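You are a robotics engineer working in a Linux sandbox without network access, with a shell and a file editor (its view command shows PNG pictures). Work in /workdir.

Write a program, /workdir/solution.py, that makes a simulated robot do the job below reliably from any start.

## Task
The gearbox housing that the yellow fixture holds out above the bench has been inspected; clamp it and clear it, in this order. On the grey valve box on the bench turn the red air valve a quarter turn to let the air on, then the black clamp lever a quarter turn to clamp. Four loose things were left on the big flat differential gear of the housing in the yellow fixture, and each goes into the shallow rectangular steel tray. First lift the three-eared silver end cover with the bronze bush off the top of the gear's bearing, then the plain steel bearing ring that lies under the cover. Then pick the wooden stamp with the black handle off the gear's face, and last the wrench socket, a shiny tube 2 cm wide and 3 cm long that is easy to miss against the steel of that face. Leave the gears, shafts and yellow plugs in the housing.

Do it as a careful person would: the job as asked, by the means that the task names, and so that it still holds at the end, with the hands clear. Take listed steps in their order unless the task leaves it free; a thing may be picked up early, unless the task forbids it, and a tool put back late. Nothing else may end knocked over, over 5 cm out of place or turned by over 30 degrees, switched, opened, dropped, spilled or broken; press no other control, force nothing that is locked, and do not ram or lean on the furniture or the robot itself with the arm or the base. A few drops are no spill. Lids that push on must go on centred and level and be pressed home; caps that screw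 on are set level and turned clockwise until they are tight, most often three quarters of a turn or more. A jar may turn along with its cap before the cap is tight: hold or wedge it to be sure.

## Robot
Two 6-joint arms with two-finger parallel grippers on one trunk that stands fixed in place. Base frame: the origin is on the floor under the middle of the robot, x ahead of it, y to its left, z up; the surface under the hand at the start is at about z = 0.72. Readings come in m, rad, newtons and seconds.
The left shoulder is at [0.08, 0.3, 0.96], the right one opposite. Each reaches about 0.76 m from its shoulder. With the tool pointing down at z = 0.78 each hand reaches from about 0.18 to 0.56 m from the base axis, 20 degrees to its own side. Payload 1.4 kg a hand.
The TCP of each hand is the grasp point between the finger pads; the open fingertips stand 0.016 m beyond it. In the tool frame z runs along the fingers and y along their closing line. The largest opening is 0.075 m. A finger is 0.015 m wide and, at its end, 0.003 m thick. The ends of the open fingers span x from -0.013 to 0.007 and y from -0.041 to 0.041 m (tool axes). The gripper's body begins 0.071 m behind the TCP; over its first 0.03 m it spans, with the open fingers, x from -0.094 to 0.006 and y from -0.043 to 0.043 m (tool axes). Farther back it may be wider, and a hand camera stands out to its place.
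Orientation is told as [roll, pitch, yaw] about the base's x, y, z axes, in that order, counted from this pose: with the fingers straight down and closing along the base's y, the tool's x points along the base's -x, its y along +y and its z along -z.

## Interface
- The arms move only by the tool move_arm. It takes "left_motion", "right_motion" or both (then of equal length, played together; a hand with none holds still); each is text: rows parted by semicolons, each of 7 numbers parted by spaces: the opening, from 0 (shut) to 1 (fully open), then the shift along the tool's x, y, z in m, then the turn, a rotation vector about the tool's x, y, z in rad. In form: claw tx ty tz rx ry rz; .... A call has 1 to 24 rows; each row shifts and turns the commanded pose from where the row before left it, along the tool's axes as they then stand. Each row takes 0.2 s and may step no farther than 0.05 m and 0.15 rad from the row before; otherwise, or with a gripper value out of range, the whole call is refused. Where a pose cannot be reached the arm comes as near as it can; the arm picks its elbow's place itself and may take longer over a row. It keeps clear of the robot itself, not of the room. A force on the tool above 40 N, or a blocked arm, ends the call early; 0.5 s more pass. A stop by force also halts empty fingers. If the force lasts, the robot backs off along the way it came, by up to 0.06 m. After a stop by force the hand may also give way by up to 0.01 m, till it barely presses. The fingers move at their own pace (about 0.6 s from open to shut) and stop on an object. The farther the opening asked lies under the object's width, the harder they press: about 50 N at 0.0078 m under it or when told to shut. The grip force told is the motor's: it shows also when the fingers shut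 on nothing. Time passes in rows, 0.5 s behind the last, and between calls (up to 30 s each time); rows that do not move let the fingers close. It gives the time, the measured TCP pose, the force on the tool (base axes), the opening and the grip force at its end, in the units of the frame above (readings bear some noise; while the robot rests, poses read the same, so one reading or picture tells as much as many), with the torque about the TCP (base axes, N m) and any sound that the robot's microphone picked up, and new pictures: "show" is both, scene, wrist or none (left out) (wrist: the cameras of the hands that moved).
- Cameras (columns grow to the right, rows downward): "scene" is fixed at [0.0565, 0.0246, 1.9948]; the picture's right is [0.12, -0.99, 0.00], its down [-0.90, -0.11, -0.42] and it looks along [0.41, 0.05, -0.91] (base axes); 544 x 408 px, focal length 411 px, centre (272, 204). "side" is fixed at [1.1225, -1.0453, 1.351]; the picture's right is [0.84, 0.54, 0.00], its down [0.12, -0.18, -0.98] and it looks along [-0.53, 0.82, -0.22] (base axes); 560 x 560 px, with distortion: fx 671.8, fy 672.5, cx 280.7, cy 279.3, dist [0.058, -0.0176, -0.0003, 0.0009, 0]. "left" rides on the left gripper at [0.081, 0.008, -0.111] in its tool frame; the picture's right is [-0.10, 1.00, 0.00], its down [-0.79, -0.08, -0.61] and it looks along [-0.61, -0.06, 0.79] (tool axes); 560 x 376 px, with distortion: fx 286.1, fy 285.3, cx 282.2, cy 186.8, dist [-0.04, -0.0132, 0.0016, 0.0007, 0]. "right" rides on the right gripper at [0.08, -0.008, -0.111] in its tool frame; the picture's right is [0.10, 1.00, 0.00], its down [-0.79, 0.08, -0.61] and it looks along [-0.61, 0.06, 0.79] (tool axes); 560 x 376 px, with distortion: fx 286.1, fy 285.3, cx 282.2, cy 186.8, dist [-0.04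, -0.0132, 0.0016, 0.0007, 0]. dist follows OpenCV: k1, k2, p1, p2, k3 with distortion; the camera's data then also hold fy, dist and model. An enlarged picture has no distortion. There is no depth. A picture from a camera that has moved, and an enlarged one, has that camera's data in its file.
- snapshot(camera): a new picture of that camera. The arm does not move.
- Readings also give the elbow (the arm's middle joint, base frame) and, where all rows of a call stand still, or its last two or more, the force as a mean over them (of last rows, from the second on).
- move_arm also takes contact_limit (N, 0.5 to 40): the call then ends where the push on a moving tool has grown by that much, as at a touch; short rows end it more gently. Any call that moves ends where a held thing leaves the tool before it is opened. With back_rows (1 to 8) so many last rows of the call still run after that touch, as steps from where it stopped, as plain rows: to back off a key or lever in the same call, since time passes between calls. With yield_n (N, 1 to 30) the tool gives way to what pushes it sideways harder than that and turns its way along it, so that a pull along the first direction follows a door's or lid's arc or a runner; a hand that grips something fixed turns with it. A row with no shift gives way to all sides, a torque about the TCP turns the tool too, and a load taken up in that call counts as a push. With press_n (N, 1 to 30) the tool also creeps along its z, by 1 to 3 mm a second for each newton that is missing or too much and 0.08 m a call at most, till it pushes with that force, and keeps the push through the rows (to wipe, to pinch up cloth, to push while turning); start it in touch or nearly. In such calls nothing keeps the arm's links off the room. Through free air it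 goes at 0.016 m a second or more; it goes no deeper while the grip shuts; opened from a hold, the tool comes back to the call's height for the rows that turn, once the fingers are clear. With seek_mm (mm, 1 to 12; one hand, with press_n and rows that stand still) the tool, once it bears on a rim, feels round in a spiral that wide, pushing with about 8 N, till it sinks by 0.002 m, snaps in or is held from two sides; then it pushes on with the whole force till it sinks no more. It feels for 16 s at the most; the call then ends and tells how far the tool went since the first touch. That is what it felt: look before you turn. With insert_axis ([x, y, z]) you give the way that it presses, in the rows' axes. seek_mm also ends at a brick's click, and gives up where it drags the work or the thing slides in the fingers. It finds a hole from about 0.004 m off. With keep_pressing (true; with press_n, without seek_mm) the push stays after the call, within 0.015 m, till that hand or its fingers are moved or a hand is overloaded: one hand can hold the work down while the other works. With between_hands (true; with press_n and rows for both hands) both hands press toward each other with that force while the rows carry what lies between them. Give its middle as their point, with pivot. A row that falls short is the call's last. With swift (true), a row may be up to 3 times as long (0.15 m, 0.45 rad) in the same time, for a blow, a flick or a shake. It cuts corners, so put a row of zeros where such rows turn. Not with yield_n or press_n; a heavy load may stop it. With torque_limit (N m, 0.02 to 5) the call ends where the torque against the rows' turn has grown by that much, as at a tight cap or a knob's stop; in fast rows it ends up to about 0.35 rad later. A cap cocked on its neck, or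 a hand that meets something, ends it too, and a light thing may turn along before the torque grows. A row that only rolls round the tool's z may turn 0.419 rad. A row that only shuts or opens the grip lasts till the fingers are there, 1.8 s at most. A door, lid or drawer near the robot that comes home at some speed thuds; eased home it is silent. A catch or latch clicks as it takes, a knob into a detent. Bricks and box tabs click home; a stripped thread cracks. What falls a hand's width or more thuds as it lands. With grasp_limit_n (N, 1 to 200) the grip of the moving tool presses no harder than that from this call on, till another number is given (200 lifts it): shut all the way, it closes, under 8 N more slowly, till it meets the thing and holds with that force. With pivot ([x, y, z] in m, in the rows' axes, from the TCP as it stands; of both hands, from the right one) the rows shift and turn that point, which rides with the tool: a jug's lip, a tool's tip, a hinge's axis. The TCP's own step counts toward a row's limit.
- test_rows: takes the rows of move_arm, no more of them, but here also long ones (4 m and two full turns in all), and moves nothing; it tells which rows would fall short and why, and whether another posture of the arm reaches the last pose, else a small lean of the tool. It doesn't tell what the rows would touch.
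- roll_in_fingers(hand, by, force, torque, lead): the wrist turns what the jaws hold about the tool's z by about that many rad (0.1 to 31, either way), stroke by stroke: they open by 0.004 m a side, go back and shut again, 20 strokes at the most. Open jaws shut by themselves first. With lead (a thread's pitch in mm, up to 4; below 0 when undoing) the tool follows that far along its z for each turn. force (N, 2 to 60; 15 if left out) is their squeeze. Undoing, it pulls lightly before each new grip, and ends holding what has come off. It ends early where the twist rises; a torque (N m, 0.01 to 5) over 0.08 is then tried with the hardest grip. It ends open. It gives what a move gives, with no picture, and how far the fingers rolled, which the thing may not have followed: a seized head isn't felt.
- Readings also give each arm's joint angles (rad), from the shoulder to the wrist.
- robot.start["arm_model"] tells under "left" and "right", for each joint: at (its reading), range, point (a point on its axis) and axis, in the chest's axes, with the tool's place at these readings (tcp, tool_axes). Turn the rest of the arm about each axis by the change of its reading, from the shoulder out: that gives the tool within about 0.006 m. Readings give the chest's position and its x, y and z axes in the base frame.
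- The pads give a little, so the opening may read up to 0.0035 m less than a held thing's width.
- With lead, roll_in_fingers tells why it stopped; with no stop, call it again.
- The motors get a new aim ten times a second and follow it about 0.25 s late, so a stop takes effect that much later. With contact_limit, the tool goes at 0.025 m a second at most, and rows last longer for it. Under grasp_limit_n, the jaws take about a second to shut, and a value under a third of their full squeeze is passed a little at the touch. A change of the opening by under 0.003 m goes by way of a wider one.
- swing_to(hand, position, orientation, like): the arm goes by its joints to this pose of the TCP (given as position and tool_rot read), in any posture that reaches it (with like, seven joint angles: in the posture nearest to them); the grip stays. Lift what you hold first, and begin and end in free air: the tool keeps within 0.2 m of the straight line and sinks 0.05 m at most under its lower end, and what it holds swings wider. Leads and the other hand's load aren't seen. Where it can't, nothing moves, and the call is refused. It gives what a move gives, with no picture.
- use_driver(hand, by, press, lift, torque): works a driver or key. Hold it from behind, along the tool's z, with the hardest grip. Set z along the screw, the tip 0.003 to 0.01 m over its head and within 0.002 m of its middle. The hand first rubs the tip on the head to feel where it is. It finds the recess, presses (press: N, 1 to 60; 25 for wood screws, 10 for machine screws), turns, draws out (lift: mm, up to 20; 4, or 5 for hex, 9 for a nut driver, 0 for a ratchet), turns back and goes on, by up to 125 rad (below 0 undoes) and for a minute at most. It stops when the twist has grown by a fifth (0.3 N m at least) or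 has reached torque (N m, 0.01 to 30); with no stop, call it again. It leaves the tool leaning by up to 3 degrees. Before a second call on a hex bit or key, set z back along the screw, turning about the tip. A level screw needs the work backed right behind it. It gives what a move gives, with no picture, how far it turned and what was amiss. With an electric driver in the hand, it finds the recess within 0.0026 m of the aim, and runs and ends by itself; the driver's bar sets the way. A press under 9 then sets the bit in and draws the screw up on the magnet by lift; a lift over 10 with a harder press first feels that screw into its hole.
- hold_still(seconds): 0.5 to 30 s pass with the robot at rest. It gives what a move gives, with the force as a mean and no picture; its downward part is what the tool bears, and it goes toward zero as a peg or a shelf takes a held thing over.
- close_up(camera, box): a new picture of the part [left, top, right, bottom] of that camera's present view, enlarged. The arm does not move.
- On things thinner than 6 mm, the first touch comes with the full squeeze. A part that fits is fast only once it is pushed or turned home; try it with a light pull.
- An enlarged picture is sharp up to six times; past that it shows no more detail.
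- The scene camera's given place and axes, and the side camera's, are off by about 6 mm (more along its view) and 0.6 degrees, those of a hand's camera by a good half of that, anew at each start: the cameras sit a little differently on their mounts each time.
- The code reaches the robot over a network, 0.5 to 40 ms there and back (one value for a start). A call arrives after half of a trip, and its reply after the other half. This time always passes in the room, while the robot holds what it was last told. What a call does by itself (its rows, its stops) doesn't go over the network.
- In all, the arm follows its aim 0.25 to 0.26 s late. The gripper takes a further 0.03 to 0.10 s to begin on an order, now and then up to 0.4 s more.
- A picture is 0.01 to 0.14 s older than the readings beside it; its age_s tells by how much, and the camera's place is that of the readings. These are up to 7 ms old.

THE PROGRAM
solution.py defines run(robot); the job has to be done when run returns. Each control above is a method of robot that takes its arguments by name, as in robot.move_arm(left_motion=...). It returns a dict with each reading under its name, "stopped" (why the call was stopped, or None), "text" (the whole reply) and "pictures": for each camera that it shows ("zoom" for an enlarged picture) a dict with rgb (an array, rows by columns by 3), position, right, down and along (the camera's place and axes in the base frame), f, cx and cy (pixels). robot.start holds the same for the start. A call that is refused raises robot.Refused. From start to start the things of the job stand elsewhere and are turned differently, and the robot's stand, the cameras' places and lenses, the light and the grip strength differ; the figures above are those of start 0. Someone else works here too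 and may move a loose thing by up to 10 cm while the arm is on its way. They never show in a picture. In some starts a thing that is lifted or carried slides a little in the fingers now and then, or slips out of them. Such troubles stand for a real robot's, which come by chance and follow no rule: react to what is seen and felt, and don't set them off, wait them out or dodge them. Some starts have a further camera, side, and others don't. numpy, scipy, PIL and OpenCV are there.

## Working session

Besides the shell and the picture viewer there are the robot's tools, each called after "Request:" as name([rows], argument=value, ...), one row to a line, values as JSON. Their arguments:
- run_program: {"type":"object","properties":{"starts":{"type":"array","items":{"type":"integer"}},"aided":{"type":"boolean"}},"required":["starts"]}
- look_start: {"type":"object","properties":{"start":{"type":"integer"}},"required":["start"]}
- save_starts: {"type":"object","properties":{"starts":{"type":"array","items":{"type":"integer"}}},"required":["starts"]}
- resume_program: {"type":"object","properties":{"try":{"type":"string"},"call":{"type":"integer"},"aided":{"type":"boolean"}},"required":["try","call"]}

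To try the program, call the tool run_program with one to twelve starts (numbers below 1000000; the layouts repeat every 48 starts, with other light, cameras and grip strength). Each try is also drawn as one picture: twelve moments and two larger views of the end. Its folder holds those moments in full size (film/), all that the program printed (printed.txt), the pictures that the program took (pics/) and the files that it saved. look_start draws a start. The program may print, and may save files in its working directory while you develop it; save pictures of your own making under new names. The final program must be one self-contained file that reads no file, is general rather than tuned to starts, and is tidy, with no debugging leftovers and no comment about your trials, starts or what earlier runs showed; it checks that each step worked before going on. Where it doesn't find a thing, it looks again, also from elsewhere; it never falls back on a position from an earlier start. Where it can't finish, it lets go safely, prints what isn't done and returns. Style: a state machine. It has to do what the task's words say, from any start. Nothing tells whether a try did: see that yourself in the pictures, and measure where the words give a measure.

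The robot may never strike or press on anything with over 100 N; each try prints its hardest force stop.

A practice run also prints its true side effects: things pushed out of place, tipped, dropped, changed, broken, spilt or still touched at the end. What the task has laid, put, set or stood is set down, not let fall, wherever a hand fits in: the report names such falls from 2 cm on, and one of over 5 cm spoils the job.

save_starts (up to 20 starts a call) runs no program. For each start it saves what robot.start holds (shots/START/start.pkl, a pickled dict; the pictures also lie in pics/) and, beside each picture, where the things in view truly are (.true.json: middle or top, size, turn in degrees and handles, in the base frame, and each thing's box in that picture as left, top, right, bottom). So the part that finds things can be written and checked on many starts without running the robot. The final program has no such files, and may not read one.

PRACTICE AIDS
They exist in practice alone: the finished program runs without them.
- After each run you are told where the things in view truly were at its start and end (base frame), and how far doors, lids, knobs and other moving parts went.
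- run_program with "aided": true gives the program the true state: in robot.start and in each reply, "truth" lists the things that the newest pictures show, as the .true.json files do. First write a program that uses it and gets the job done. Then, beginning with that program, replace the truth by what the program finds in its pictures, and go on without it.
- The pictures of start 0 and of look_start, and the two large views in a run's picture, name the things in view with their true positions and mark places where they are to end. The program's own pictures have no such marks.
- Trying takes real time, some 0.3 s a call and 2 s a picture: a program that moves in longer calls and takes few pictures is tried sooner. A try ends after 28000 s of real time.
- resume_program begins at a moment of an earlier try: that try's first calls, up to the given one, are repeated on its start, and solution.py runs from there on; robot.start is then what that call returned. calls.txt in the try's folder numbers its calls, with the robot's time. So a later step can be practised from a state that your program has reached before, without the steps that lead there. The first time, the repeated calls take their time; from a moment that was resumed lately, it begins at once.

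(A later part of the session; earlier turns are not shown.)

Request:
run_program(starts=[67,131,115,68,50,93], aided=true)

```text
start 67: the program ran to its end; ended at 560 s after 279 calls; force stops 1, the hardest at 40 N; side effects: none; picture: runs/041_start67/film.png
truly, at the start (base frame, m): red air valve middle [0.343, -0.548, 0.794], turned to 0.0 degrees (shut 0.0, open 90.0); black clamp lever middle [0.276, -0.637, 0.794], turned to 90.0 degrees (shut 0.0, open 90.0); bearing end cover middle [0.655, -0.307, 1.227], turned -135.0 degrees; steel drip tray middle [0.247, -0.301, 0.732], turned -41.0 degrees; bearing outer ring middle [0.654, -0.303, 1.209], turned -135.0 degrees; inspection stamp middle [0.577, -0.282, 1.195], turned -104.0 degrees; socket middle [0.64, -0.23, 1.175], turned -135.0 degrees; plugs drawer middle [0.259, -0.358, 0.597], slid to 0.0 (shut 0.0, open 0.36); taper roller bearing middle [0.481, -0.382, 0.735], turned -45.0 degrees; short-pinion output shaft middle [0.59, 0.365, 1.314], turned -95.0 degrees; gearbox housing middle [0.676, 0.366, 1.294], turned -112.0 degrees; input shaft middle [0.656, 0.277, 1.357], turned -61.0 degrees
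truly, at the end (base frame, m): red air valve middle [0.365, -0.548, 0.794], turned to 90.0 degrees (shut 0.0, open 90.0); black clamp lever middle [0.254, -0.637, 0.794], turned to -0.0 degrees (shut 0.0, open 90.0); bearing end cover middle [0.261, -0.34, 0.734], turned 146.0 degrees; steel drip tray middle [0.25, -0.303, 0.732], turned -41.0 degrees; bearing outer ring middle [0.252, -0.362, 0.749], turned 169.0 degrees; inspection stamp middle [0.314, -0.321, 0.766], turned 23.0 degrees; socket middle [0.377, -0.282, 0.759], turned -85.0 degrees; bronze bush middle [0.261, -0.34, 0.745], slid to 0.0 (shut 0.0, open 0.011); taper roller bearing middle [0.481, -0.382, 0.735], turned -45.0 degrees; taper roller bearing middle [0.537, -0.325, 0.735], turned -75.0 degrees; short-pinion output shaft middle [0.613, -0.422, 1.082], turned -67.0 degrees; taper roller bearing middle [0.594, -0.269, 0.735], turned -105.0 degrees; blue parts tray middle [0.601, -0.332, 0.729], turned -135.0 degrees; differential gear middle [0.654, -0.303, 1.111], turned -84.0 degrees; gearbox housing middle [0.689, -0.381, 1.061], turned -84.0 degrees; taper roller bearing middle [0.651, -0.212, 0.735], turned -135.0 degrees
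truly, parts that move: red air valve turns from 0 (shut) to 90 (open) degrees: 0 at the start, 0 to 90 on the way, 90 at the end; black clamp lever turns from 0 (shut) to 90 (open) degrees: 90 at the start, -0 to 90 on the way, -0 at the end; plugs drawer slides from 0 (shut) to 360 (open) mm: 0 at the start, 0 to 0 on the way, 0 at the end; bronze bush slides from 0 (shut) to 11 (open) mm: 0 at the start, 0 to 0 on the way, 0 at the end; yellow clamp jaw slides from -3 (shut) to 40 (open) mm: 0.7 at the start, 0.7 to 0.7 on the way, 0.7 at the end
Setback: the way is beyond the reach of the right arm.
Setback: the way is beyond the reach of the right arm.
Setback: the right arm stopped in row 1 (right hand): the force on the tool passed its limit at 40 N (the readings are from after the stop); the commanded pose is now the measured one.
All done.
[559.8] END real 882

start 131: the program ran to its end; ended at 438 s after 232 calls; force stops 0; side effects: none; picture: runs/041_start131/film.png
truly, at the start (base frame, m): red air valve middle [0.58, -0.046, 0.794], turned to 0.0 degrees (shut 0.0, open 90.0); black clamp lever middle [0.596, -0.155, 0.794], turned to 90.0 degrees (shut 0.0, open 90.0); bearing end cover middle [0.63, 0.346, 1.227], turned -90.0 degrees; steel drip tray middle [0.406, -0.059, 0.732], turned 4.0 degrees; bearing outer ring middle [0.627, 0.349, 1.209], turned -90.0 degrees; inspection stamp middle [0.558, 0.308, 1.195], turned -59.0 degrees; socket middle [0.565, 0.39, 1.175], turned -90.0 degrees; taper roller bearing middle [0.56, 0.33, 0.735], turned -60.0 degrees; taper roller bearing middle [0.56, 0.25, 0.735], turned -30.0 degrees; taper roller bearing middle [0.56, 0.41, 0.735], turned -90.0 degrees; gauge power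 key middle [0.628, -0.53, 0.855], slid to -0.0 (shut 0.0, open 0.002); taper roller bearing middle [0.56, 0.17, 0.735], turned 0.0 degrees; gauge plunger middle [0.64, -0.53, 0.801], slid to -0.0 (shut 0.0, open 0.037); blue parts tray middle [0.61, 0.29, 0.729], turned -90.0 degrees; gauge lifting lever middle [0.645, -0.574, 0.858], turned to -0.0 degrees (shut 0.0, open 60.0); differential gear middle [0.627, 0.349, 1.111], turned -39.0 degrees
truly, at the end (base frame, m): red air valve middle [0.596, -0.03, 0.794], turned to 90.0 degrees (shut 0.0, open 90.0); black clamp lever middle [0.58, -0.171, 0.794], turned to -0.0 degrees (shut 0.0, open 90.0); bearing end cover middle [0.427, -0.096, 0.734], turned -140.0 degrees; steel drip tray middle [0.406, -0.059, 0.732], turned 4.0 degrees; bearing outer ring middle [0.383, -0.02, 0.732], turned -88.0 degrees; inspection stamp middle [0.439, 0.017, 0.758], turned -108.0 degrees; socket middle [0.354, -0.127, 0.738], turned -87.0 degrees; taper roller bearing middle [0.56, 0.33, 0.735], turned -60.0 degrees; taper roller bearing middle [0.56, 0.25, 0.735], turned -30.0 degrees; taper roller bearing middle [0.56, 0.41, 0.735], turned -90.0 degrees; differential gear middle [0.627, 0.349, 1.111], turned -39.0 degrees; taper roller bearing middle [0.56, 0.17, 0.735], turned 0.0 degrees; blue parts tray middle [0.61, 0.29, 0.729], turned -90.0 degrees; short-pinion output shaft middle [0.682, 0.235, 1.082], turned -22.0 degrees; gauge power key middle [0.628, -0.53, 0.855], slid to -0.0 (shut 0.0, open 0.002); gauge lifting lever middle [0.645, -0.574, 0.858], turned to -0.0 degrees (shut 0.0, open 60.0)
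truly, parts that move: red air valve turns from 0 (shut) to 90 (open) degrees: 0 at the start, 0 to 90 on the way, 90 at the end; black clamp lever turns from 0 (shut) to 90 (open) degrees: 90 at the start, -0 to 90 on the way, -0 at the end; gauge power key slides from 0 (shut) to 2 (open) mm: -0 at the start, -0 to -0 on the way, -0 at the end; gauge plunger slides from 0 (shut) to 37 (open) mm: -0 at the start, -0 to -0 on the way, -0 at the end; gauge lifting lever turns from 0 (shut) to 60 (open) degrees: -0 at the start, -0 to -0 on the way, -0 at the end; plugs drawer slides from 0 (shut) to 360 (open) mm: 0 at the start, 0 to 0 on the way, 0 at the end; bronze bush slides from 0 (shut) to 11 (open) mm: 0 at the start, 0 to 0 on the way, 0 at the end; yellow clamp jaw slides from -3 (shut) to 40 (open) mm: 0.7 at the start, 0.7 to 0.7 on the way, 0.7 at the end
All done.
[438.5] END real 634

start 115: the program ran to its end; ended at 660 s after 302 calls; force stops 0; side effects: none; picture: runs/041_start115/film.png
truly, at the start (base frame, m): red air valve middle [0.343, -0.548, 0.794], turned to 0.0 degrees (shut 0.0, open 90.0); black clamp lever middle [0.276, -0.637, 0.794], turned to 90.0 degrees (shut 0.0, open 90.0); bearing end cover middle [0.655, -0.307, 1.227], turned -135.0 degrees; steel drip tray middle [0.247, -0.301, 0.732], turned -41.0 degrees; bearing outer ring middle [0.654, -0.303, 1.209], turned -135.0 degrees; inspection stamp middle [0.577, -0.282, 1.195], turned -104.0 degrees; socket middle [0.64, -0.23, 1.175], turned -135.0 degrees; gauge plunger middle [0.042, -0.933, 0.801], slid to -0.0 (shut 0.0, open 0.037); plugs drawer middle [0.259, -0.358, 0.597], slid to 0.0 (shut 0.0, open 0.36); taper roller bearing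 middle [0.481, -0.382, 0.735], turned -45.0 degrees; short-pinion output shaft middle [0.59, 0.365, 1.314], turned -95.0 degrees; gearbox housing middle [0.676, 0.366, 1.294], turned -112.0 degrees; bolts drawer middle [-0.095, -0.711, 0.597], slid to 0.0 (shut 0.0, open 0.36); yellow dust plug middle [0.529, 0.283, 1.383], turned -135.0 degrees; input shaft middle [0.656, 0.277, 1.357], turned -61.0 degrees
truly, at the end (base frame, m): red air valve middle [0.365, -0.548, 0.794], turned to 90.0 degrees (shut 0.0, open 90.0); black clamp lever middle [0.254, -0.637, 0.794], turned to -0.0 degrees (shut 0.0, open 90.0); bearing end cover middle [0.296, -0.258, 0.734], turned -55.0 degrees; steel drip tray middle [0.251, -0.288, 0.732], turned -40.0 degrees; bearing outer ring middle [0.263, -0.338, 0.732], turned 163.0 degrees; inspection stamp middle [0.317, -0.28, 0.752], turned -13.0 degrees; socket middle [0.257, -0.207, 0.738], turned -59.0 degrees; bronze bush middle [0.296, -0.258, 0.745], slid to 0.0 (shut 0.0, open 0.011); taper roller bearing middle [0.481, -0.382, 0.735], turned -45.0 degrees; taper roller bearing middle [0.537, -0.325, 0.735], turned -75.0 degrees; short-pinion output shaft middle [0.613, -0.422, 1.082], turned -67.0 degrees; taper roller bearing middle [0.594, -0.269, 0.735], turned -105.0 degrees; blue parts tray middle [0.601, -0.332, 0.729], turned -135.0 degrees; differential gear middle [0.654, -0.303, 1.111], turned -84.0 degrees; gearbox housing middle [0.689, -0.381, 1.061], turned -84.0 degrees; taper roller bearing middle [0.651, -0.212, 0.735], turned -135.0 degrees
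truly, parts that move: red air valve turns from 0 (shut) to 90 (open) degrees: 0 at the start, 0 to 90 on the way, 90 at the end; black clamp lever turns from 0 (shut) to 90 (open) degrees: 90 at the start, -0 to 90 on the way, -0 at the end; gauge plunger slides from 0 (shut) to 37 (open) mm: -0 at the start, -0 to -0 on the way, -0 at the end; plugs drawer slides from 0 (shut) to 360 (open) mm: 0 at the start, 0 to 0 on the way, 0 at the end; bolts drawer slides from 0 (shut) to 360 (open) mm: 0 at the start, 0 to 0 on the way, 0 at the end; bronze bush slides from 0 (shut) to 11 (open) mm: 0 at the start, 0 to 0 on the way, 0 at the end; yellow clamp jaw slides from -3 (shut) to 40 (open) mm: 0.7 at the start, 0.7 to 0.7 on the way, 0.7 at the end
Setback: the stamp is not where it was.
Setback: the stamp is not where it was.
Setback: the stamp is not where it was.
Setback: the stamp is not where it was.
Not done: the stamp.
[660.3] END real 955

start 68: the program ran to its end; ended at 495 s after 258 calls; force stops 0; side effects: none; picture: runs/041_start68/film.png
truly, at the start (base frame, m): red air valve middle [0.63, -0.096, 0.794], turned to 0.0 degrees (shut 0.0, open 90.0); black clamp lever middle [0.646, -0.205, 0.794], turned to 90.0 degrees (shut 0.0, open 90.0); bearing end cover middle [0.68, 0.296, 1.227], turned -90.0 degrees; steel drip tray middle [0.389, -0.117, 0.732], turned 1.0 degrees; bearing outer ring middle [0.677, 0.299, 1.209], turned -90.0 degrees; inspection stamp middle [0.608, 0.258, 1.195], turned -59.0 degrees; socket middle [0.615, 0.34, 1.175], turned -90.0 degrees; taper roller bearing middle [0.61, 0.28, 0.735], turned -60.0 degrees; taper roller bearing middle [0.61, 0.36, 0.735], turned -90.0 degrees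; taper roller bearing middle [0.61, 0.2, 0.735], turned -30.0 degrees; blue parts tray middle [0.66, 0.24, 0.729], turned -90.0 degrees; taper roller bearing middle [0.61, 0.12, 0.735], turned 0.0 degrees; bolts drawer middle [0.436, -0.52, 0.597], slid to 0.0 (shut 0.0, open 0.36); differential gear middle [0.677, 0.299, 1.111], turned -39.0 degrees; gauge power key middle [0.678, -0.58, 0.855], slid to -0.0 (shut 0.0, open 0.002); plugs drawer middle [0.436, -0.02, 0.597], slid to 0.0 (shut 0.0, open 0.36)
truly, at the end (base frame, m): red air valve middle [0.646, -0.08, 0.794], turned to 90.0 degrees (shut 0.0, open 90.0); black clamp lever middle [0.63, -0.221, 0.794], turned to -0.0 degrees (shut 0.0, open 90.0); bearing end cover middle [0.412, -0.173, 0.734], turned -138.0 degrees; steel drip tray middle [0.388, -0.117, 0.732], turned 1.0 degrees; bearing outer ring middle [0.37, -0.08, 0.732], turned -123.0 degrees; inspection stamp middle [0.425, -0.051, 0.758], turned -80.0 degrees; socket middle [0.344, -0.192, 0.734], turned -129.0 degrees; taper roller bearing middle [0.61, 0.28, 0.735], turned -60.0 degrees; taper roller bearing middle [0.61, 0.36, 0.735], turned -90.0 degrees; taper roller bearing middle [0.61, 0.2, 0.735], turned -30.0 degrees; differential gear middle [0.677, 0.299, 1.111], turned -39.0 degrees; blue parts tray middle [0.66, 0.24, 0.729], turned -90.0 degrees; taper roller bearing middle [0.61, 0.12, 0.735], turned 0.0 degrees; short-pinion output shaft middle [0.732, 0.185, 1.082], turned -22.0 degrees; gearbox housing middle [0.756, 0.268, 1.061], turned -39.0 degrees; wide-gear output shaft middle [0.808, 0.311, 1.079], turned -5.0 degrees
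truly, parts that move: red air valve turns from 0 (shut) to 90 (open) degrees: 0 at the start, 0 to 90 on the way, 90 at the end; black clamp lever turns from 0 (shut) to 90 (open) degrees: 90 at the start, -0 to 90 on the way, -0 at the end; bolts drawer slides from 0 (shut) to 360 (open) mm: 0 at the start, 0 to 0 on the way, 0 at the end; gauge power key slides from 0 (shut) to 2 (open) mm: -0 at the start, -0 to -0 on the way, -0 at the end; plugs drawer slides from 0 (shut) to 360 (open) mm: 0 at the start, 0 to 0 on the way, 0 at the end; gauge plunger slides from 0 (shut) to 37 (open) mm: -0 at the start, -0 to -0 on the way, -0 at the end; gauge lifting lever turns from 0 (shut) to 60 (open) degrees: -0 at the start, -0 to -0 on the way, -0 at the end; bronze bush slides from 0 (shut) to 11 (open) mm: 0 at the start, 0 to 0 on the way, 0 at the end
All done.
[494.5] END real 707

start 50: the program ran to its end; ended at 531 s after 284 calls; force stops 0; side effects: none; picture: runs/041_start50/film.png
truly, at the start (base frame, m): red air valve middle [0.63, -0.146, 0.794], turned to 0.0 degrees (shut 0.0, open 90.0); black clamp lever middle [0.646, -0.255, 0.794], turned to 90.0 degrees (shut 0.0, open 90.0); bearing end cover middle [0.68, 0.246, 1.227], turned -90.0 degrees; steel drip tray middle [0.371, -0.115, 0.732], turned 87.0 degrees; bearing outer ring middle [0.677, 0.249, 1.209], turned -90.0 degrees; inspection stamp middle [0.608, 0.208, 1.195], turned -59.0 degrees; socket middle [0.615, 0.29, 1.175], turned -90.0 degrees; taper roller bearing middle [0.61, 0.31, 0.735], turned -90.0 degrees; taper roller bearing middle [0.61, 0.23, 0.735], turned -60.0 degrees; taper roller bearing middle [0.61, 0.15, 0.735], turned -30.0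 degrees; blue parts tray middle [0.66, 0.19, 0.729], turned -90.0 degrees; taper roller bearing middle [0.61, 0.07, 0.735], turned 0.0 degrees; differential gear middle [0.677, 0.249, 1.111], turned -39.0 degrees; plugs drawer middle [0.436, -0.07, 0.597], slid to 0.0 (shut 0.0, open 0.36); bolts drawer middle [0.436, -0.57, 0.597], slid to 0.0 (shut 0.0, open 0.36); short-pinion output shaft middle [0.732, 0.135, 1.082], turned -22.0 degrees
truly, at the end (base frame, m): red air valve middle [0.646, -0.13, 0.794], turned to 90.0 degrees (shut 0.0, open 90.0); black clamp lever middle [0.63, -0.271, 0.794], turned to -0.0 degrees (shut 0.0, open 90.0); bearing end cover middle [0.419, -0.137, 0.734], turned -140.0 degrees; steel drip tray middle [0.371, -0.115, 0.732], turned 87.0 degrees; bearing outer ring middle [0.335, -0.097, 0.732], turned -125.0 degrees; inspection stamp middle [0.299, -0.156, 0.758], turned -79.0 degrees; socket middle [0.442, -0.06, 0.738], turned -171.0 degrees; taper roller bearing middle [0.61, 0.31, 0.735], turned -90.0 degrees; taper roller bearing middle [0.61, 0.23, 0.735], turned -60.0 degrees; taper roller bearing middle [0.61, 0.15, 0.735], turned -30.0 degrees; differential gear middle [0.677, 0.249, 1.111], turned -39.0 degrees; blue parts tray middle [0.66, 0.19, 0.729], turned -90.0 degrees; taper roller bearing middle [0.61, 0.07, 0.735], turned 0.0 degrees; short-pinion output shaft middle [0.732, 0.135, 1.082], turned -22.0 degrees; gearbox housing middle [0.756, 0.218, 1.061], turned -39.0 degrees; wide-gear output shaft middle [0.808, 0.261, 1.079], turned -5.0 degrees
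truly, parts that move: red air valve turns from 0 (shut) to 90 (open) degrees: 0 at the start, 0 to 90 on the way, 90 at the end; black clamp lever turns from 0 (shut) to 90 (open) degrees: 90 at the start, -0 to 90 on the way, -0 at the end; plugs drawer slides from 0 (shut) to 360 (open) mm: 0 at the start, 0 to 0 on the way, 0 at the end; bolts drawer slides from 0 (shut) to 360 (open) mm: 0 at the start, 0 to 0 on the way, 0 at the end; gauge plunger slides from 0 (shut) to 37 (open) mm: -0 at the start, -0 to -0 on the way, -0 at the end; gauge lifting lever turns from 0 (shut) to 60 (open) degrees: -0 at the start, -0 to -0 on the way, -0 at the end; bronze bush slides from 0 (shut) to 11 (open) mm: 0 at the start, 0 to 0 on the way, 0 at the end; yellow clamp jaw slides from -3 (shut) to 40 (open) mm: 0.7 at the start, 0.7 to 0.7 on the way, 0.7 at the end
Setback: the fingers did not get the bearing ring.
All done.
[531.2] END real 798

start 93: the program ran to its end; ended at 490 s after 257 calls; force stops 0; side effects: none; picture: runs/041_start93/film.png
truly, at the start (base frame, m): red air valve middle [0.63, -0.096, 0.794], turned to 0.0 degrees (shut 0.0, open 90.0); black clamp lever middle [0.646, -0.205, 0.794], turned to 90.0 degrees (shut 0.0, open 90.0); bearing end cover middle [0.68, 0.296, 1.227], turned -90.0 degrees; steel drip tray middle [0.381, -0.051, 0.732], turned 77.0 degrees; bearing outer ring middle [0.677, 0.299, 1.209], turned -90.0 degrees; inspection stamp middle [0.608, 0.258, 1.195], turned -59.0 degrees; socket middle [0.615, 0.34, 1.175], turned -90.0 degrees; taper roller bearing middle [0.61, 0.28, 0.735], turned -60.0 degrees; taper roller bearing middle [0.61, 0.36, 0.735], turned -90.0 degrees; taper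 roller bearing middle [0.61, 0.2, 0.735], turned -30.0 degrees; blue parts tray middle [0.66, 0.24, 0.729], turned -90.0 degrees; taper roller bearing middle [0.61, 0.12, 0.735], turned 0.0 degrees; differential gear middle [0.677, 0.299, 1.111], turned -39.0 degrees; gauge power key middle [0.678, -0.58, 0.855], slid to -0.0 (shut 0.0, open 0.002); plugs drawer middle [0.436, -0.02, 0.597], slid to 0.0 (shut 0.0, open 0.36); short-pinion output shaft middle [0.732, 0.185, 1.082], turned -22.0 degrees
truly, at the end (base frame, m): red air valve middle [0.646, -0.08, 0.794], turned to 90.0 degrees (shut 0.0, open 90.0); black clamp lever middle [0.63, -0.221, 0.794], turned to -0.0 degrees (shut 0.0, open 90.0); bearing end cover middle [0.426, -0.087, 0.734], turned -136.0 degrees; steel drip tray middle [0.381, -0.051, 0.732], turned 77.0 degrees; bearing outer ring middle [0.343, -0.026, 0.732], turned -121.0 degrees; inspection stamp middle [0.322, -0.083, 0.758], turned -92.0 degrees; socket middle [0.457, -0.007, 0.738], turned -152.0 degrees; taper roller bearing middle [0.61, 0.28, 0.735], turned -60.0 degrees; taper roller bearing middle [0.61, 0.36, 0.735], turned -90.0 degrees; taper roller bearing middle [0.61, 0.2, 0.735], turned -30.0 degrees; differential gear middle [0.677, 0.299, 1.111], turned -39.0 degrees; blue parts tray middle [0.66, 0.24, 0.729], turned -90.0 degrees; taper roller bearing middle [0.61, 0.12, 0.735], turned 0.0 degrees; short-pinion output shaft middle [0.732, 0.185, 1.082], turned -22.0 degrees; gearbox housing middle [0.756, 0.268, 1.061], turned -39.0 degrees; bolts drawer middle [0.436, -0.52, 0.597], slid to 0.0 (shut 0.0, open 0.36)
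truly, parts that move: red air valve turns from 0 (shut) to 90 (open) degrees: 0 at the start, 0 to 90 on the way, 90 at the end; black clamp lever turns from 0 (shut) to 90 (open) degrees: 90 at the start, -0 to 90 on the way, -0 at the end; gauge power key slides from 0 (shut) to 2 (open) mm: -0 at the start, -0 to -0 on the way, -0 at the end; plugs drawer slides from 0 (shut) to 360 (open) mm: 0 at the start, 0 to 0 on the way, 0 at the end; gauge plunger slides from 0 (shut) to 37 (open) mm: -0 at the start, -0 to -0 on the way, -0 at the end; gauge lifting lever turns from 0 (shut) to 60 (open) degrees: -0 at the start, -0 to -0 on the way, -0 at the end; bronze bush slides from 0 (shut) to 11 (open) mm: 0 at the start, 0 to 0 on the way, 0 at the end; bolts drawer slides from 0 (shut) to 360 (open) mm: 0 at the start, 0 to 0 on the way, 0 at the end
All done.
[490.5] END real 739
```

```bash
cd /workdir; awk '/STATE carry/{p=1} /STATE view_gear/{p=0} p' runs/041_start67/log.txt | cut -c1-220
```

```text
[131.8] STATE carry end cover real 174
[131.8]     TRUTH bearing end cover [ 415. -309. 1257.] -132.0 tilt 15 [1.233, 1.282]
[131.8]   seek steel drip tray [] at [ 242.9 -312.5  720. ] yaw 49 moved [ -9.4 -18.3   0. ] e 0.32 t 0.00
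[131.8]   seek steel drip tray [23] at [ 230.8 -302.9  720. ] yaw 49 moved [-12.1   9.7   0. ] e 0.28 t 0.00
[131.8] STATE lay_down end cover real 177
[140.2]   move [ 270.6 -299.2  880. ] dip 88 miss [ -4.    0.1 -13.8] lag [-4.2 -0.1 -0.9] w 28.7 elbow 2.25
[140.2]     TRUTH bearing end cover [ 250. -301.  880.] -104.0 tilt 73 [0.82, 0.939]
[140.2]   register tray 24 e 0.34 off [-6.9  6.8  2.9] [0.4 1.5 2.1] change [-6.9  6.8  2.9] [0.4 1.5 2.1] q [-0.3 -0.1 -0.1  1.7  0.4  1.7] [-0.4  8.   1.5]
[140.2]   plan_place [ 269.1 -321.9  756.7] [-84.8  36.    0. ] gap 9.1 local [-12.  40.   4.]
[151.3]   move [ 269.1 -321.9  836.7] dip 36 miss [ 7.5 -1.6  5.3] lag [ 3.3 -1.5  4.3] w 28.7 elbow 2.463
[151.3]     TRUTH bearing end cover [ 271. -324.  801.] 143.0 tilt 23 [0.769, 0.834]
[151.3]   register tray 25 e 0.30 off [4.4 8.6 2.5] [ 0.1 -1.2  0.7] change [ 7.7  4.4 -1.9] [-0.8 -0.4 -0.1] q [-0.1  0.1 -0.6  1.4  1.1  1.4] [ 3.  11.4 -1.4]
[154.1]   move [ 269.1 -321.9  816.7] dip 36 miss [-2.9 -2.2 -2.1] lag [ 0.5 -3.7  2.4] w 28.7 elbow 2.487
[155.2]   move [ 269.1 -321.9  806.1] dip 36 miss [-0.   0.   0.3] lag [ 0.5 -3.7  2.7] w 28.7 elbow 2.503
[156.8]   move [ 269.1 -321.9  778.1] dip 36 miss [-0.8 -0.2 -0.2] lag [-0.3 -3.9  2.6] w 28.7 elbow 2.52
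[158.3]   move [ 269.1 -321.9  756.7] dip 36 miss [ 1.9  0.9 -5. ] lag [ 1.9  0.9 -5. ] w 29.4 elbow 2.534
[160.1]   jaws 0.6 0.045 F [0.  0.1 0.7]
[162.1]   STOP rm can: row 6 (row 6: joint 6 at its end (1 is at the shoulder); short by 0.005 m and 0.0 rad)
[162.1]   move [ 267.6 -305.8  790.4] dip 36 miss [1.8 6.9 4.3] lag [0. 0. 0.] w 45.0 elbow 2.498
[163.6]   STOP rm can: row 2 (row 2: joint 6 at its end (1 is at the shoulder); short by 0.033 m and 0.017 rad)
[164.5]   STOP rm can: row 2 (row 2: joint 6 at its end (1 is at the shoulder); short by 0.024 m and 0.017 rad)
[165.5]   STOP rm can: row 2 (row 2: joint 6 at its end (1 is at the shoulder); short by 0.02 m and 0.017 rad)
[166.2]   STOP rm can: row 1 (row 1: joint 6 at its end (1 is at the shoulder); short by 0.013 m and 0.017 rad)
[166.9]   STOP rm can: row 1 (row 1: joint 6 at its end (1 is at the shoulder); short by 0.008 m and 0.017 rad)
[167.7]   STOP rm can: row 1 (row 1: joint 6 at its end (1 is at the shoulder); short by 0.008 m and 0.017 rad)
[168.4]   STOP rm can: row 1 (row 1: joint 6 at its end (1 is at the shoulder); short by 0.008 m and 0.017 rad)
[169.1]   STOP rm can: row 1 (row 1: joint 6 at its end (1 is at the shoulder); short by 0.008 m and 0.017 rad)
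[169.1] TROUBLE the way is beyond the reach of the right arm
[169.1] STATE recover end cover real 217
[170.7]   STOP rm can: row 3 (row 3: joint 6 at its end (1 is at the shoulder); short by 0.009 m and 0.0 rad)
[171.6]   STOP rm can: row 2 (row 2: joint 6 at its end (1 is at the shoulder); short by 0.006 m and 0.0 rad)
[172.5]   STOP rm can: row 2 (row 2: joint 6 at its end (1 is at the shoulder); short by 0.009 m and 0.0 rad)
[173.5]   STOP rm can: row 2 (row 2: joint 6 at its end (1 is at the shoulder); short by 0.008 m and 0.017 rad)
[174.4]   STOP rm can: row 2 (row 2: joint 6 at its end (1 is at the shoulder); short by 0.007 m and 0.0 rad)
[175.3]   STOP rm can: row 2 (row 2: joint 6 at its end (1 is at the shoulder); short by 0.009 m and 0.017 rad)
[176.3]   STOP rm can: row 2 (row 2: joint 6 at its end (1 is at the shoulder); short by 0.008 m and 0.017 rad)
[177.2]   STOP rm can: row 2 (row 2: joint 6 at its end (1 is at the shoulder); short by 0.007 m and 0.017 rad)
[177.2] TROUBLE the way is beyond the reach of the right arm
[177.2] STATE recover end cover real 224
[177.2] STATE search end cover real 224
[183.7]   move [ 426.5 -305.6 1270. ] dip 30 miss [ 2.1  4.1 -2.9] lag [ 2.1  4.2 -2.9] w 45.0 elbow 0.833
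[183.7]     TRUTH bearing end cover [ 270. -337.  734.] 143.0 tilt 0 [0.724, 0.744]
[183.7]   changes 26 1
[183.7]   recognise bearing end cover 27 spot [ 280.5 -370.8  720. ] foot [ 273.3 -333.2  719.3] tilt 1 e 0.53
[335.5] STATE carry bearing ring real 569
[335.5]     TRUTH bearing outer ring [ 427. -314. 1262.] -111.0 tilt 11 [1.247, 1.277]
[335.5]   seek steel drip tray [] at [ 269.8 -309.9  720. ] yaw -45 moved [39. -7.  0.] e 0.29 t 0.00
[335.5]   seek steel drip tray [44] at [ 259.6 -301.5  720. ] yaw -41 moved [-10.3   8.4   0. ] e 0.37 t 0.00
[335.5] STATE lay_down bearing ring real 575
[343.7]   move [ 299.4 -298.1  880. ] dip 82 miss [ -5.4  -4.3 -10. ] lag [-3.3 -1.3 -3.7] w 65.4 elbow 2.239
[343.7]     TRUTH bearing outer ring [ 296. -303.  881.] -99.0 tilt 62 [0.839, 0.922]
[343.7]   register tray 45 e 0.56 off [-1.3 10.2  0.2] [0.9 2.2 2.7] change [-1.4  1.1 -0.2] [-0.1  1.2  1.2] q [-0.   0.3 -0.7  2.5  1.1  2.7] [ 6.  11.5 -1.4]
[343.7]   plan_place [ 261.3 -347.4  742.2] [-85.1  48.    0. ] gap 8.2 local [ 30. -32.   4.]
[356.0]   move [ 261.3 -347.4  822.2] dip 48 miss [ 4.2 -4.7  4.6] lag [ 1.3 -6.1  1. ] w 65.4 elbow 2.639
[356.0]     TRUTH bearing outer ring [ 258. -351.  805.] 165.0 tilt 31 [0.776, 0.833]
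[356.0]   register tray 46 e 0.38 off [10.9  4.9  5. ] [1.5 0.3 2.1] change [ 8.4 -3.   3.6] [-0.2  1.4  0.8] q [-0.3  0.5 -1.7  2.8 -0.3  3. ] [9.7 4.7 1.7]
[359.4]   move [ 261.3 -347.4  802.2] dip 48 miss [-2.6 -0.2 -1.9] lag [-1.4 -6.3 -0.8] w 65.4 elbow 2.676
[360.8]   move [ 261.3 -347.4  788.4] dip 48 miss [ 0.3 -0.5  0.8] lag [-1.1 -6.8 -0.1] w 65.4 elbow 2.705
[362.3]   move [ 261.3 -347.4  760.4] dip 48 miss [-10.1   3.5  -5.9] lag [-11.1  -3.4  -6. ] w 65.4 elbow 2.724
[364.2]   move [ 261.3 -347.4  742.2] dip 48 miss [ -9.6   4.7 -16.4] lag [ -9.6   4.6 -16. ] w 66.8 elbow 2.723
[365.0]   STOP stopped in row 1 (right hand): the force on the tool passed its limit at 40 N (the readings are from after the stop); the commanded pose is now the measured one
[365.0]   jaws 1.0 0.075 F [ 0.3  0.6 -0.4]
[365.0] TROUBLE the right arm stopped in row 1 (right hand): the force on the tool passed its limit at 40 N (the readings are from after the stop); the commanded pose is now the measured one
[365.0] STATE recover bearing ring real 612
[367.6]   move [ 265.5 -329.9  826.8] dip 45 miss [1.4 2.5 0.6] lag [1.4 2.5 0.5] w 75.0 elbow 2.613
[367.6] STATE search bearing ring real 613
[374.0]   move [ 426.5 -305.6 1270. ] dip 30 miss [-2.2 -0.6 -1.6] lag [-0.7  1.8 -1.1] w 75.0 elbow 0.911
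[374.0]     TRUTH bearing end cover [ 272. -338.  734.] 144.0 tilt 0 [0.724, 0.744]
[374.0]     TRUTH steel drip tray [ 251. -303.  732.] -41.0 tilt 0 [0.72, 0.745]
[374.0]     TRUTH bearing outer ring [ 261. -361.  749.] 164.0 tilt 32 [0.721, 0.777]
[374.0]   changes 47 1
[374.0]   recognise bearing outer ring 48 spot [ 272.7 -377.3  720. ] foot [ 262.8 -356.6  713.1] tilt 33 e 0.65
[434.0] STATE carry stamp real 713
[434.0]     TRUTH inspection stamp [ 424. -312. 1244.] -44.0 tilt 10 [1.205, 1.282]
[434.0]   seek steel drip tray [] at [ 257.5 -298.4  720. ] yaw -41 moved [-2.1  3.1  0. ] e 0.35 t 0.00
[434.0]   seek steel drip tray [56] at [ 260.  -300.3  720. ] yaw -42 moved [ 2.5 -1.9  0. ] e 0.33 t 0.00
[434.0] STATE lay_down stamp real 717
[442.1]   move [ 299.8 -296.6  880. ] dip 82 miss [-1.3 -3.6 -7.9] lag [-3.3  0.2 -3.3] w 22.7 elbow 2.29
[442.1]     TRUTH inspection stamp [ 275. -302.  869.] -59.0 tilt 62 [0.83, 0.909]
[442.1]   register tray 57 e 0.42 off [6.1 0.4 0.1] [-0.5  2.7  3.4] change [-0.5 -6.4 -6.4] [-0.1  1.1  0.1] q [-0.5  1.1 -1.3  3.  -0.3  2.9] [12.8 -0.6 -1.2]
[442.1]   plan_place [ 311. -324.  778.] [65.2 32.   0. ] gap 19.0 local [54. 16.  4.]
[452.1]   move [ 311. -324.  858.] dip 32 miss [ 5.3 -0.6  3.6] lag [ 1.9 -0.3  0.4] w 22.7 elbow 2.417
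[452.1]     TRUTH inspection stamp [ 297. -323.  831.] 21.0 tilt 14 [0.791, 0.87]
[452.1]   register tray 58 e 0.73 off [ 4.5 -1.8  1.2] [-0.6 -0.7  5. ] change [-3.3 -2.9  0.1] [ 0.4  0.1 -0.4] q [-0.7  1.2 -1.4  2.7 -0.3  2.6] [ 8.3 -1.5 -0.9]
[455.3]   move [ 311. -324.  838.] dip 32 miss [-1.1  2.8 -1.4] lag [ 0.8  2.5 -1. ] w 22.7 elbow 2.412
[456.8]   move [ 311.  -324.   811.8] dip 32 miss [-3.3  1.5 -1.1] lag [-2.5  3.9 -2.2] w 22.7 elbow 2.452
[458.4]   move [ 311.  -324.   783.8] dip 32 miss [ -7.1  -2.8 -13.1] lag [ -9.2   0.9 -15.2] w 22.7 elbow 2.463
[459.9]   move [ 311. -324.  778.] dip 32 miss [ -9.5  -5.9 -14.9] lag [ -9.   -6.3 -14.8] w 23.3 elbow 2.463
[461.2]   jaws 0.6666666666666667 0.0506 F [-0.7  2.3  2.1]
[463.6]   move [ 303.9 -339.4  810.6] dip 32 miss [ 0.3 -2.7  1.4] lag [ 0.4 -2.8  1.4] w 50.6 elbow 2.414
[465.1]   STOP rm can: row 2 (row 2: joint 6 at its end (1 is at the shoulder); short by 0.01 m and 0.0 rad)
[465.9]   STOP rm can: row 1 (row 1: joint 6 at its end (1 is at the shoulder); short by 0.008 m and 0.0 rad)
[466.8]   STOP rm can: row 2 (row 2: joint 6 at its end (1 is at the shoulder); short by 0.013 m and 0.017 rad)
[466.8]   move [ 298.5 -351.3  868. ] dip 32 miss [-3.6 -3.1  9.6] lag [0. 0. 0.] w 50.6 elbow 2.34
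[466.8] STATE check_laid stamp real 759
[470.5]   move [ 299.8 -296.6  880. ] dip 82 miss [ 1.2  2.7 -0.8] lag [ 1.2  2.8 -0.8] w 50.6 elbow 2.283
[470.5]     TRUTH inspection stamp [ 324. -316.  765.] 24.0 tilt 30 [0.723, 0.807]
[470.5]   register tray 59 e 0.48 off [ 6.8 -1.7 -1.9] [-1.   2.5  3.3] change [ 3.5  0.1 -2.3] [-0.6  0.1 -0. ] q [-0.7  1.6 -1.3  2.3 -0.9  2.5] [11.4 -3.  -1.2]
[470.5]   seek inspection stamp [60] at [ 330.  -316.8  724. ] yaw -150 moved [19.4  8.   0. ] e 0.33 t 0.89
[526.3] STATE carry socket real 838
[526.3]     TRUTH socket [ 428. -307. 1253.] -119.0 tilt 6 [1.237, 1.268]
[526.3]   seek steel drip tray [] at [ 267.1 -305.9  720. ] yaw -43 moved [ 7.1 -5.7  0. ] e 0.33 t 0.00
[526.3]   seek steel drip tray [67] at [ 260.5 -298.9  720. ] yaw -43 moved [-6.7  7.1  0. ] e 0.36 t 0.00
[526.3] STATE lay_down socket real 842
[534.4]   move [ 300.3 -295.   880. ] dip 82 miss [-1.6  9.2 -4.6] lag [-3.4  3.7 -3.9] w 20.0 elbow 2.286
[534.4]     TRUTH socket [ 286. -303.  880.] -103.0 tilt 57 [0.859, 0.9]
[534.4]   register tray 68 e 0.52 off [ 7.8 -3.5 -0.7] [-1.6  2.6  3.6] change [ 1.  -1.9  1.2] [-0.6  0.1  0.3] q [-0.9  1.8 -1.6  2.6 -1.5  2.7] [12.2 -6.1 -0.4]
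[534.4]   plan_place [ 360.5 -280.7  748.7] [35.6 36.   0. ] gap -3.4 local [60. 80.  4.]
[543.3]   move [ 360.5 -280.7  828.7] dip 36 miss [1.7 0.5 1.1] lag [-1.8  4.  -2.6] w 20.0 elbow 2.838
[544.7]   move [ 360.5 -280.7  808.7] dip 36 miss [-0.7  1.6  0.2] lag [-2.5  5.7 -2.4] w 20.0 elbow 2.868
[546.2]   move [ 360.5 -280.7  778.6] dip 36 miss [-2.6 -0.3 -3.4] lag [-4.9  5.3 -6. ] w 20.0 elbow 2.897
[547.8]   move [ 360.5 -280.7  750.6] dip 36 miss [-22.1   0.3 -18.7] lag [-26.4   5.1 -25.8] w 20.0 elbow 2.871
[548.9]   move [ 360.5 -280.7  748.7] dip 36 miss [-23.4   4.3 -20.3] lag [-22.7   3.7 -21.2] w 20.2 elbow 2.864
[550.2]   jaws 0.56 0.0416 F [0.9 0.6 3.8]
[552.0]   move [ 347.4 -290.1  782.4] dip 36 miss [-5.1  5.5 -2.1] lag [-5.1  5.4 -2.3] w 41.6 elbow 2.911
[553.1]   move [ 336.2 -298.2  838.7] dip 36 miss [ 9.2 -2.5  4.5] lag [4.  3.2 2.6] w 41.6 elbow 2.896
[553.1] STATE check_laid socket real 875
[556.0]   move [ 300.3 -295.   880. ] dip 82 miss [-3.6  0.7 -4.3] lag [ 0.4  3.8 -1.9] w 41.6 elbow 2.281
[556.0]     TRUTH bearing end cover [ 261. -340.  734.] 146.0 tilt 0 [0.724, 0.744]
[556.0]     TRUTH bearing outer ring [ 252. -362.  749.] 169.0 tilt 32 [0.721, 0.777]
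[556.0]     TRUTH inspection stamp [ 314. -321.  766.] 23.0 tilt 32 [0.723, 0.808]
[556.0]     TRUTH socket [ 377. -282.  759.] -85.0 tilt 0 [0.745, 0.773]
[556.0]   register tray 69 e 0.54 off [10.4 -4.3  0.5] [-1.7  3.2  3.4] change [ 2.6 -0.6  1.3] [-0.2  0.5 -0.1] q [-1.   2.1 -1.8  3.  -1.6  2.5] [15.6 -6.7  1. ]
[556.0]   seek socket [70] at [ 363. -269.  724.] yaw -8 moved [ 4.  12.8  0. ] e 0.21 t 0.00
[556.0] STATE withdraw  real 880
[559.8]   move [ 396.5 -306.7  950. ] dip 58 miss [ 4.6 -2.   0.9] lag [ 5.   1.8 -1. ] w 74.3 elbow 2.079
[559.8] END real 882
```

View /workdir/runs/041_start67/film.png

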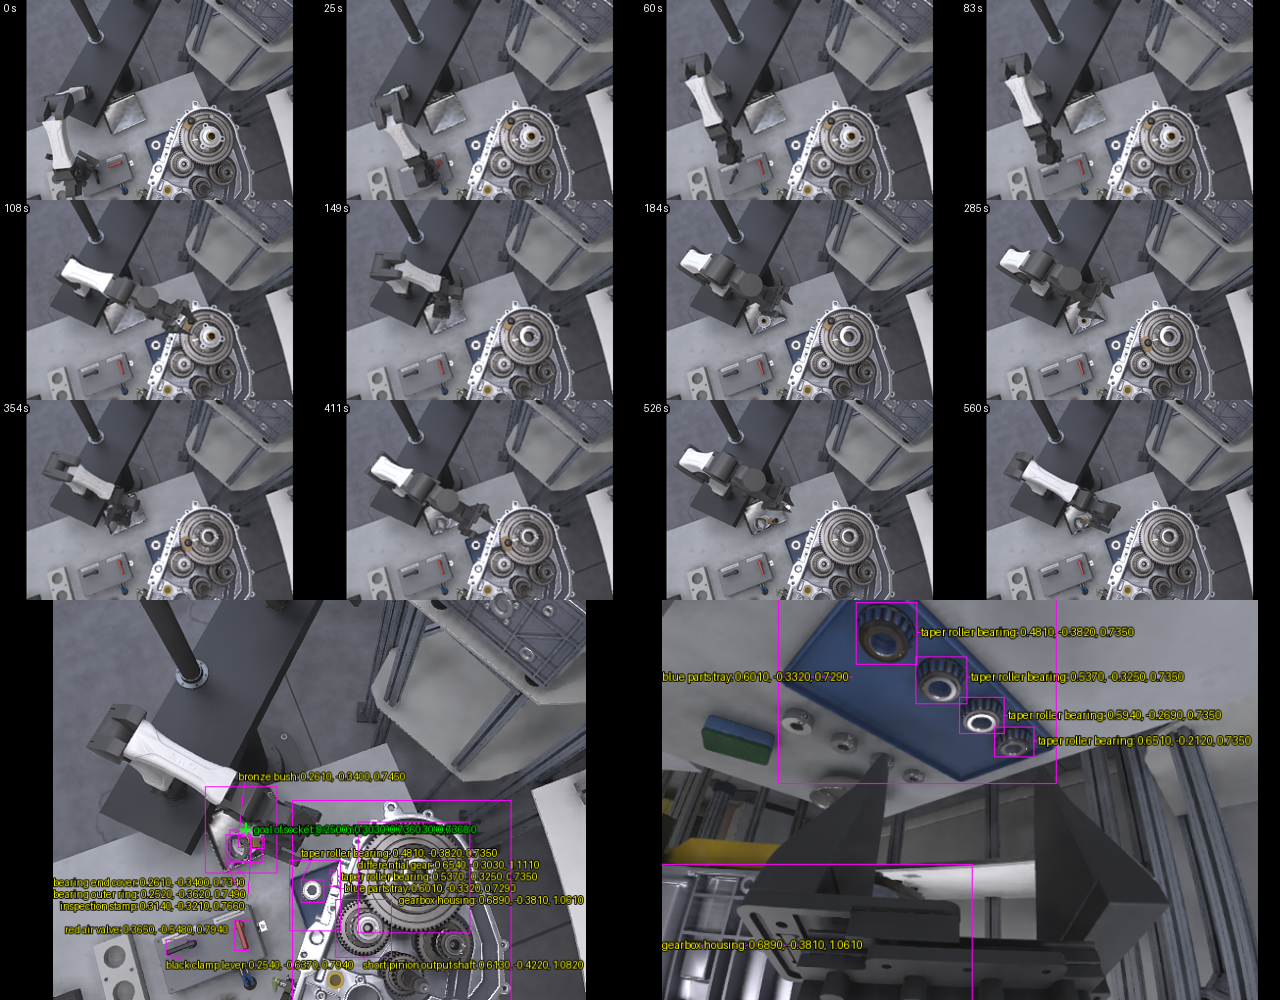

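```bash
cd /workdir; grep -h "seek steel" runs/041_start115/log.txt runs/041_start67/log.txt | cut -c1-140; grep -n "plan_place\|TRUTH\|TROUBLE\|recognise" runs/041_start115/log.txt | cut -c1-200 | tail -42
```

```text
[  0.0]   seek steel drip tray [] at [ 242.3 -299.8  720. ] yaw -41 moved [-177.7 -299.8    0. ] e 0.45 t 0.00
[  0.0]   seek steel drip tray [5] at [ 240.2 -301.7  720. ] yaw -41 moved [-2.  -1.8  0. ] e 0.64 t 0.00
[124.1]   seek steel drip tray [] at [ 242.  -299.8  720. ] yaw -41 moved [1.7 1.9 0. ] e 0.52 t 0.00
[124.1]   seek steel drip tray [23] at [ 240.2 -301.6  720. ] yaw -41 moved [-1.8 -1.8  0. ] e 0.66 t 0.00
[288.1]   seek steel drip tray [] at [ 242.9 -299.7  720. ] yaw -42 moved [2.7 1.8 0. ] e 0.45 t 0.00
[288.1]   seek steel drip tray [44] at [ 240.2 -301.6  720. ] yaw -41 moved [-2.7 -1.8  0. ] e 0.67 t 0.00
[385.8]   seek steel drip tray [] at [ 242.  -299.5  720. ] yaw -42 moved [1.8 2.  0. ] e 0.48 t 0.00
[385.8]   seek steel drip tray [56] at [ 240.2 -301.3  720. ] yaw -41 moved [-1.8 -1.8  0. ] e 0.66 t 0.00
[623.5]   seek steel drip tray [] at [ 246.9 -296.5  720. ] yaw -41 moved [6.7 4.8 0. ] e 0.39 t 0.00
[623.5]   seek steel drip tray [96] at [ 243.8 -298.4  720. ] yaw -40 moved [-3.1 -1.9  0. ] e 0.64 t 0.00
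[  0.0]   seek steel drip tray [] at [ 253. -296.  720.] yaw -40 moved [-167. -296.    0.] e 0.61 t 0.00
[  0.0]   seek steel drip tray [5] at [ 252.3 -294.2  720. ] yaw -41 moved [-0.7  1.8  0. ] e 0.56 t 0.00
[131.8]   seek steel drip tray [] at [ 242.9 -312.5  720. ] yaw 49 moved [ -9.4 -18.3   0. ] e 0.32 t 0.00
[131.8]   seek steel drip tray [23] at [ 230.8 -302.9  720. ] yaw 49 moved [-12.1   9.7   0. ] e 0.28 t 0.00
[335.5]   seek steel drip tray [] at [ 269.8 -309.9  720. ] yaw -45 moved [39. -7.  0.] e 0.29 t 0.00
[335.5]   seek steel drip tray [44] at [ 259.6 -301.5  720. ] yaw -41 moved [-10.3   8.4   0. ] e 0.37 t 0.00
[434.0]   seek steel drip tray [] at [ 257.5 -298.4  720. ] yaw -41 moved [-2.1  3.1  0. ] e 0.35 t 0.00
[434.0]   seek steel drip tray [56] at [ 260.  -300.3  720. ] yaw -42 moved [ 2.5 -1.9  0. ] e 0.33 t 0.00
[526.3]   seek steel drip tray [] at [ 267.1 -305.9  720. ] yaw -43 moved [ 7.1 -5.7  0. ] e 0.33 t 0.00
[526.3]   seek steel drip tray [67] at [ 260.5 -298.9  720. ] yaw -43 moved [-6.7  7.1  0. ] e 0.36 t 0.00
46:[ 37.3]     TRUTH red air valve [ 365. -548.  794.] None tilt None None
64:[ 56.9]     TRUTH black clamp lever [ 266. -641.  794.] None tilt None None
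85:[ 79.0]     TRUTH black clamp lever [ 254. -637.  794.] None tilt None None
119:[124.1]     TRUTH bearing end cover [ 420. -308. 1255.] -134.0 tilt 19 [1.226, 1.284]
124:[132.1]     TRUTH bearing end cover [ 263. -299.  883.] -106.0 tilt 72 [0.824, 0.943]
126:[132.1]   plan_place [ 280.6 -280.4  757.3] [80.4 40.   0. ] gap 13.8 local [18. 40.  4.]
128:[141.9]     TRUTH bearing end cover [ 291. -286.  804.] -50.0 tilt 33 [0.764, 0.844]
139:[157.7]     TRUTH bearing end cover [ 292. -272.  734.] -56.0 tilt 0 [0.724, 0.744]
180:[242.6]     TRUTH inspection stamp [ 595. -354. 1195.] -49.0 tilt 0 [1.161, 1.229]
209:[288.1]     TRUTH bearing outer ring [ 425. -310. 1278.] -112.0 tilt 16 [1.259, 1.297]
214:[296.4]     TRUTH bearing outer ring [ 294. -287.  879.] -96.0 tilt 66 [0.835, 0.923]
216:[296.4]   plan_place [ 255.9 -346.2  740.7] [-84.6  36.    0. ] gap -2.1 local [ 42. -24.   4.]
218:[308.6]     TRUTH bearing outer ring [ 266. -340.  816.] 164.0 tilt 21 [0.794, 0.838]
230:[326.7]     TRUTH bearing outer ring [ 258. -349.  732.] 163.0 tilt 0 [0.724, 0.74]
261:[385.8]     TRUTH inspection stamp [ 425. -313. 1248.] -45.0 tilt 10 [1.21, 1.286]
266:[393.6]     TRUTH inspection stamp [ 274. -288.  868.] -60.0 tilt 59 [0.828, 0.908]
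268:[393.6]   plan_place [ 291. -334.  778.] [65.4 32.   0. ] gap 19.3 local [60.  8.  4.]
270:[403.9]     TRUTH inspection stamp [ 287. -322.  828.] 20.0 tilt 14 [0.788, 0.867]
284:[422.4]     TRUTH bearing end cover [ 295. -268.  734.] -55.0 tilt 0 [0.724, 0.744]
285:[422.4]     TRUTH steel drip tray [ 250. -297.  732.] -40.0 tilt 0 [0.72, 0.745]
286:[422.4]     TRUTH bearing outer ring [ 262. -346.  732.] 163.0 tilt 0 [0.724, 0.74]
287:[422.4]     TRUTH inspection stamp [ 316. -289.  755.] -8.0 tilt 66 [0.724, 0.785]
293:[428.4]   recognise inspection stamp 62 spot [ 178.6 -326.   720. ] foot [ 179.1 -306.6  720.5] tilt 95 e 0.32
294:[428.4]   recognise inspection stamp 63 spot [ 313.6 -225.   720. ] foot [ 296.4 -219.   719.2] tilt 2 e 0.37
300:[460.9] TROUBLE the stamp is not where it was
305:[466.7]   recognise inspection stamp 67 spot [ 179.1 -326.6  720. ] foot [ 179.6 -305.9  720.9] tilt 95 e 0.30
306:[466.7]   recognise inspection stamp 68 spot [ 313.7 -224.6  720. ] foot [ 296.4 -219.1  719.2] tilt 2 e 0.37
312:[496.2] TROUBLE the stamp is not where it was
317:[501.9]   recognise inspection stamp 72 spot [ 178.  -324.8  720. ] foot [ 180.4 -304.   720.4] tilt 95 e 0.29
318:[501.9]   recognise inspection stamp 73 spot [ 313.9 -224.6  720. ] foot [ 296.5 -219.1  719.2] tilt 2 e 0.38
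324:[531.9] TROUBLE the stamp is not where it was
329:[537.7]   recognise inspection stamp 77 spot [ 177.8 -323.7  720. ] foot [ 180.2 -305.1  720.9] tilt 95 e 0.28
330:[537.7]   recognise inspection stamp 78 spot [ 313.4 -224.3  720. ] foot [ 296.9 -219.3  719. ] tilt 2 e 0.37
336:[564.9] TROUBLE the stamp is not where it was
379:[623.5]     TRUTH socket [ 418. -304. 1259.] -141.0 tilt 11 [1.242, 1.276]
384:[632.0]     TRUTH socket [ 281. -291.  886.] -120.0 tilt 59 [0.865, 0.907]
386:[632.0]   plan_place [ 259.1 -204.5  748.7] [81.3 36.   0. ] gap -4.0 local [-48.  80.   4.]
397:[656.4]     TRUTH bearing end cover [ 296. -258.  734.] -55.0 tilt 0 [0.724, 0.744]
398:[656.4]     TRUTH steel drip tray [ 251. -288.  732.] -40.0 tilt 0 [0.72, 0.745]
399:[656.4]     TRUTH bearing outer ring [ 263. -338.  732.] 163.0 tilt 0 [0.724, 0.74]
400:[656.4]     TRUTH inspection stamp [ 317. -280.  752.] -13.0 tilt 72 [0.725, 0.778]
401:[656.4]     TRUTH socket [ 257. -207.  738.] -59.0 tilt 0 [0.724, 0.752]
```

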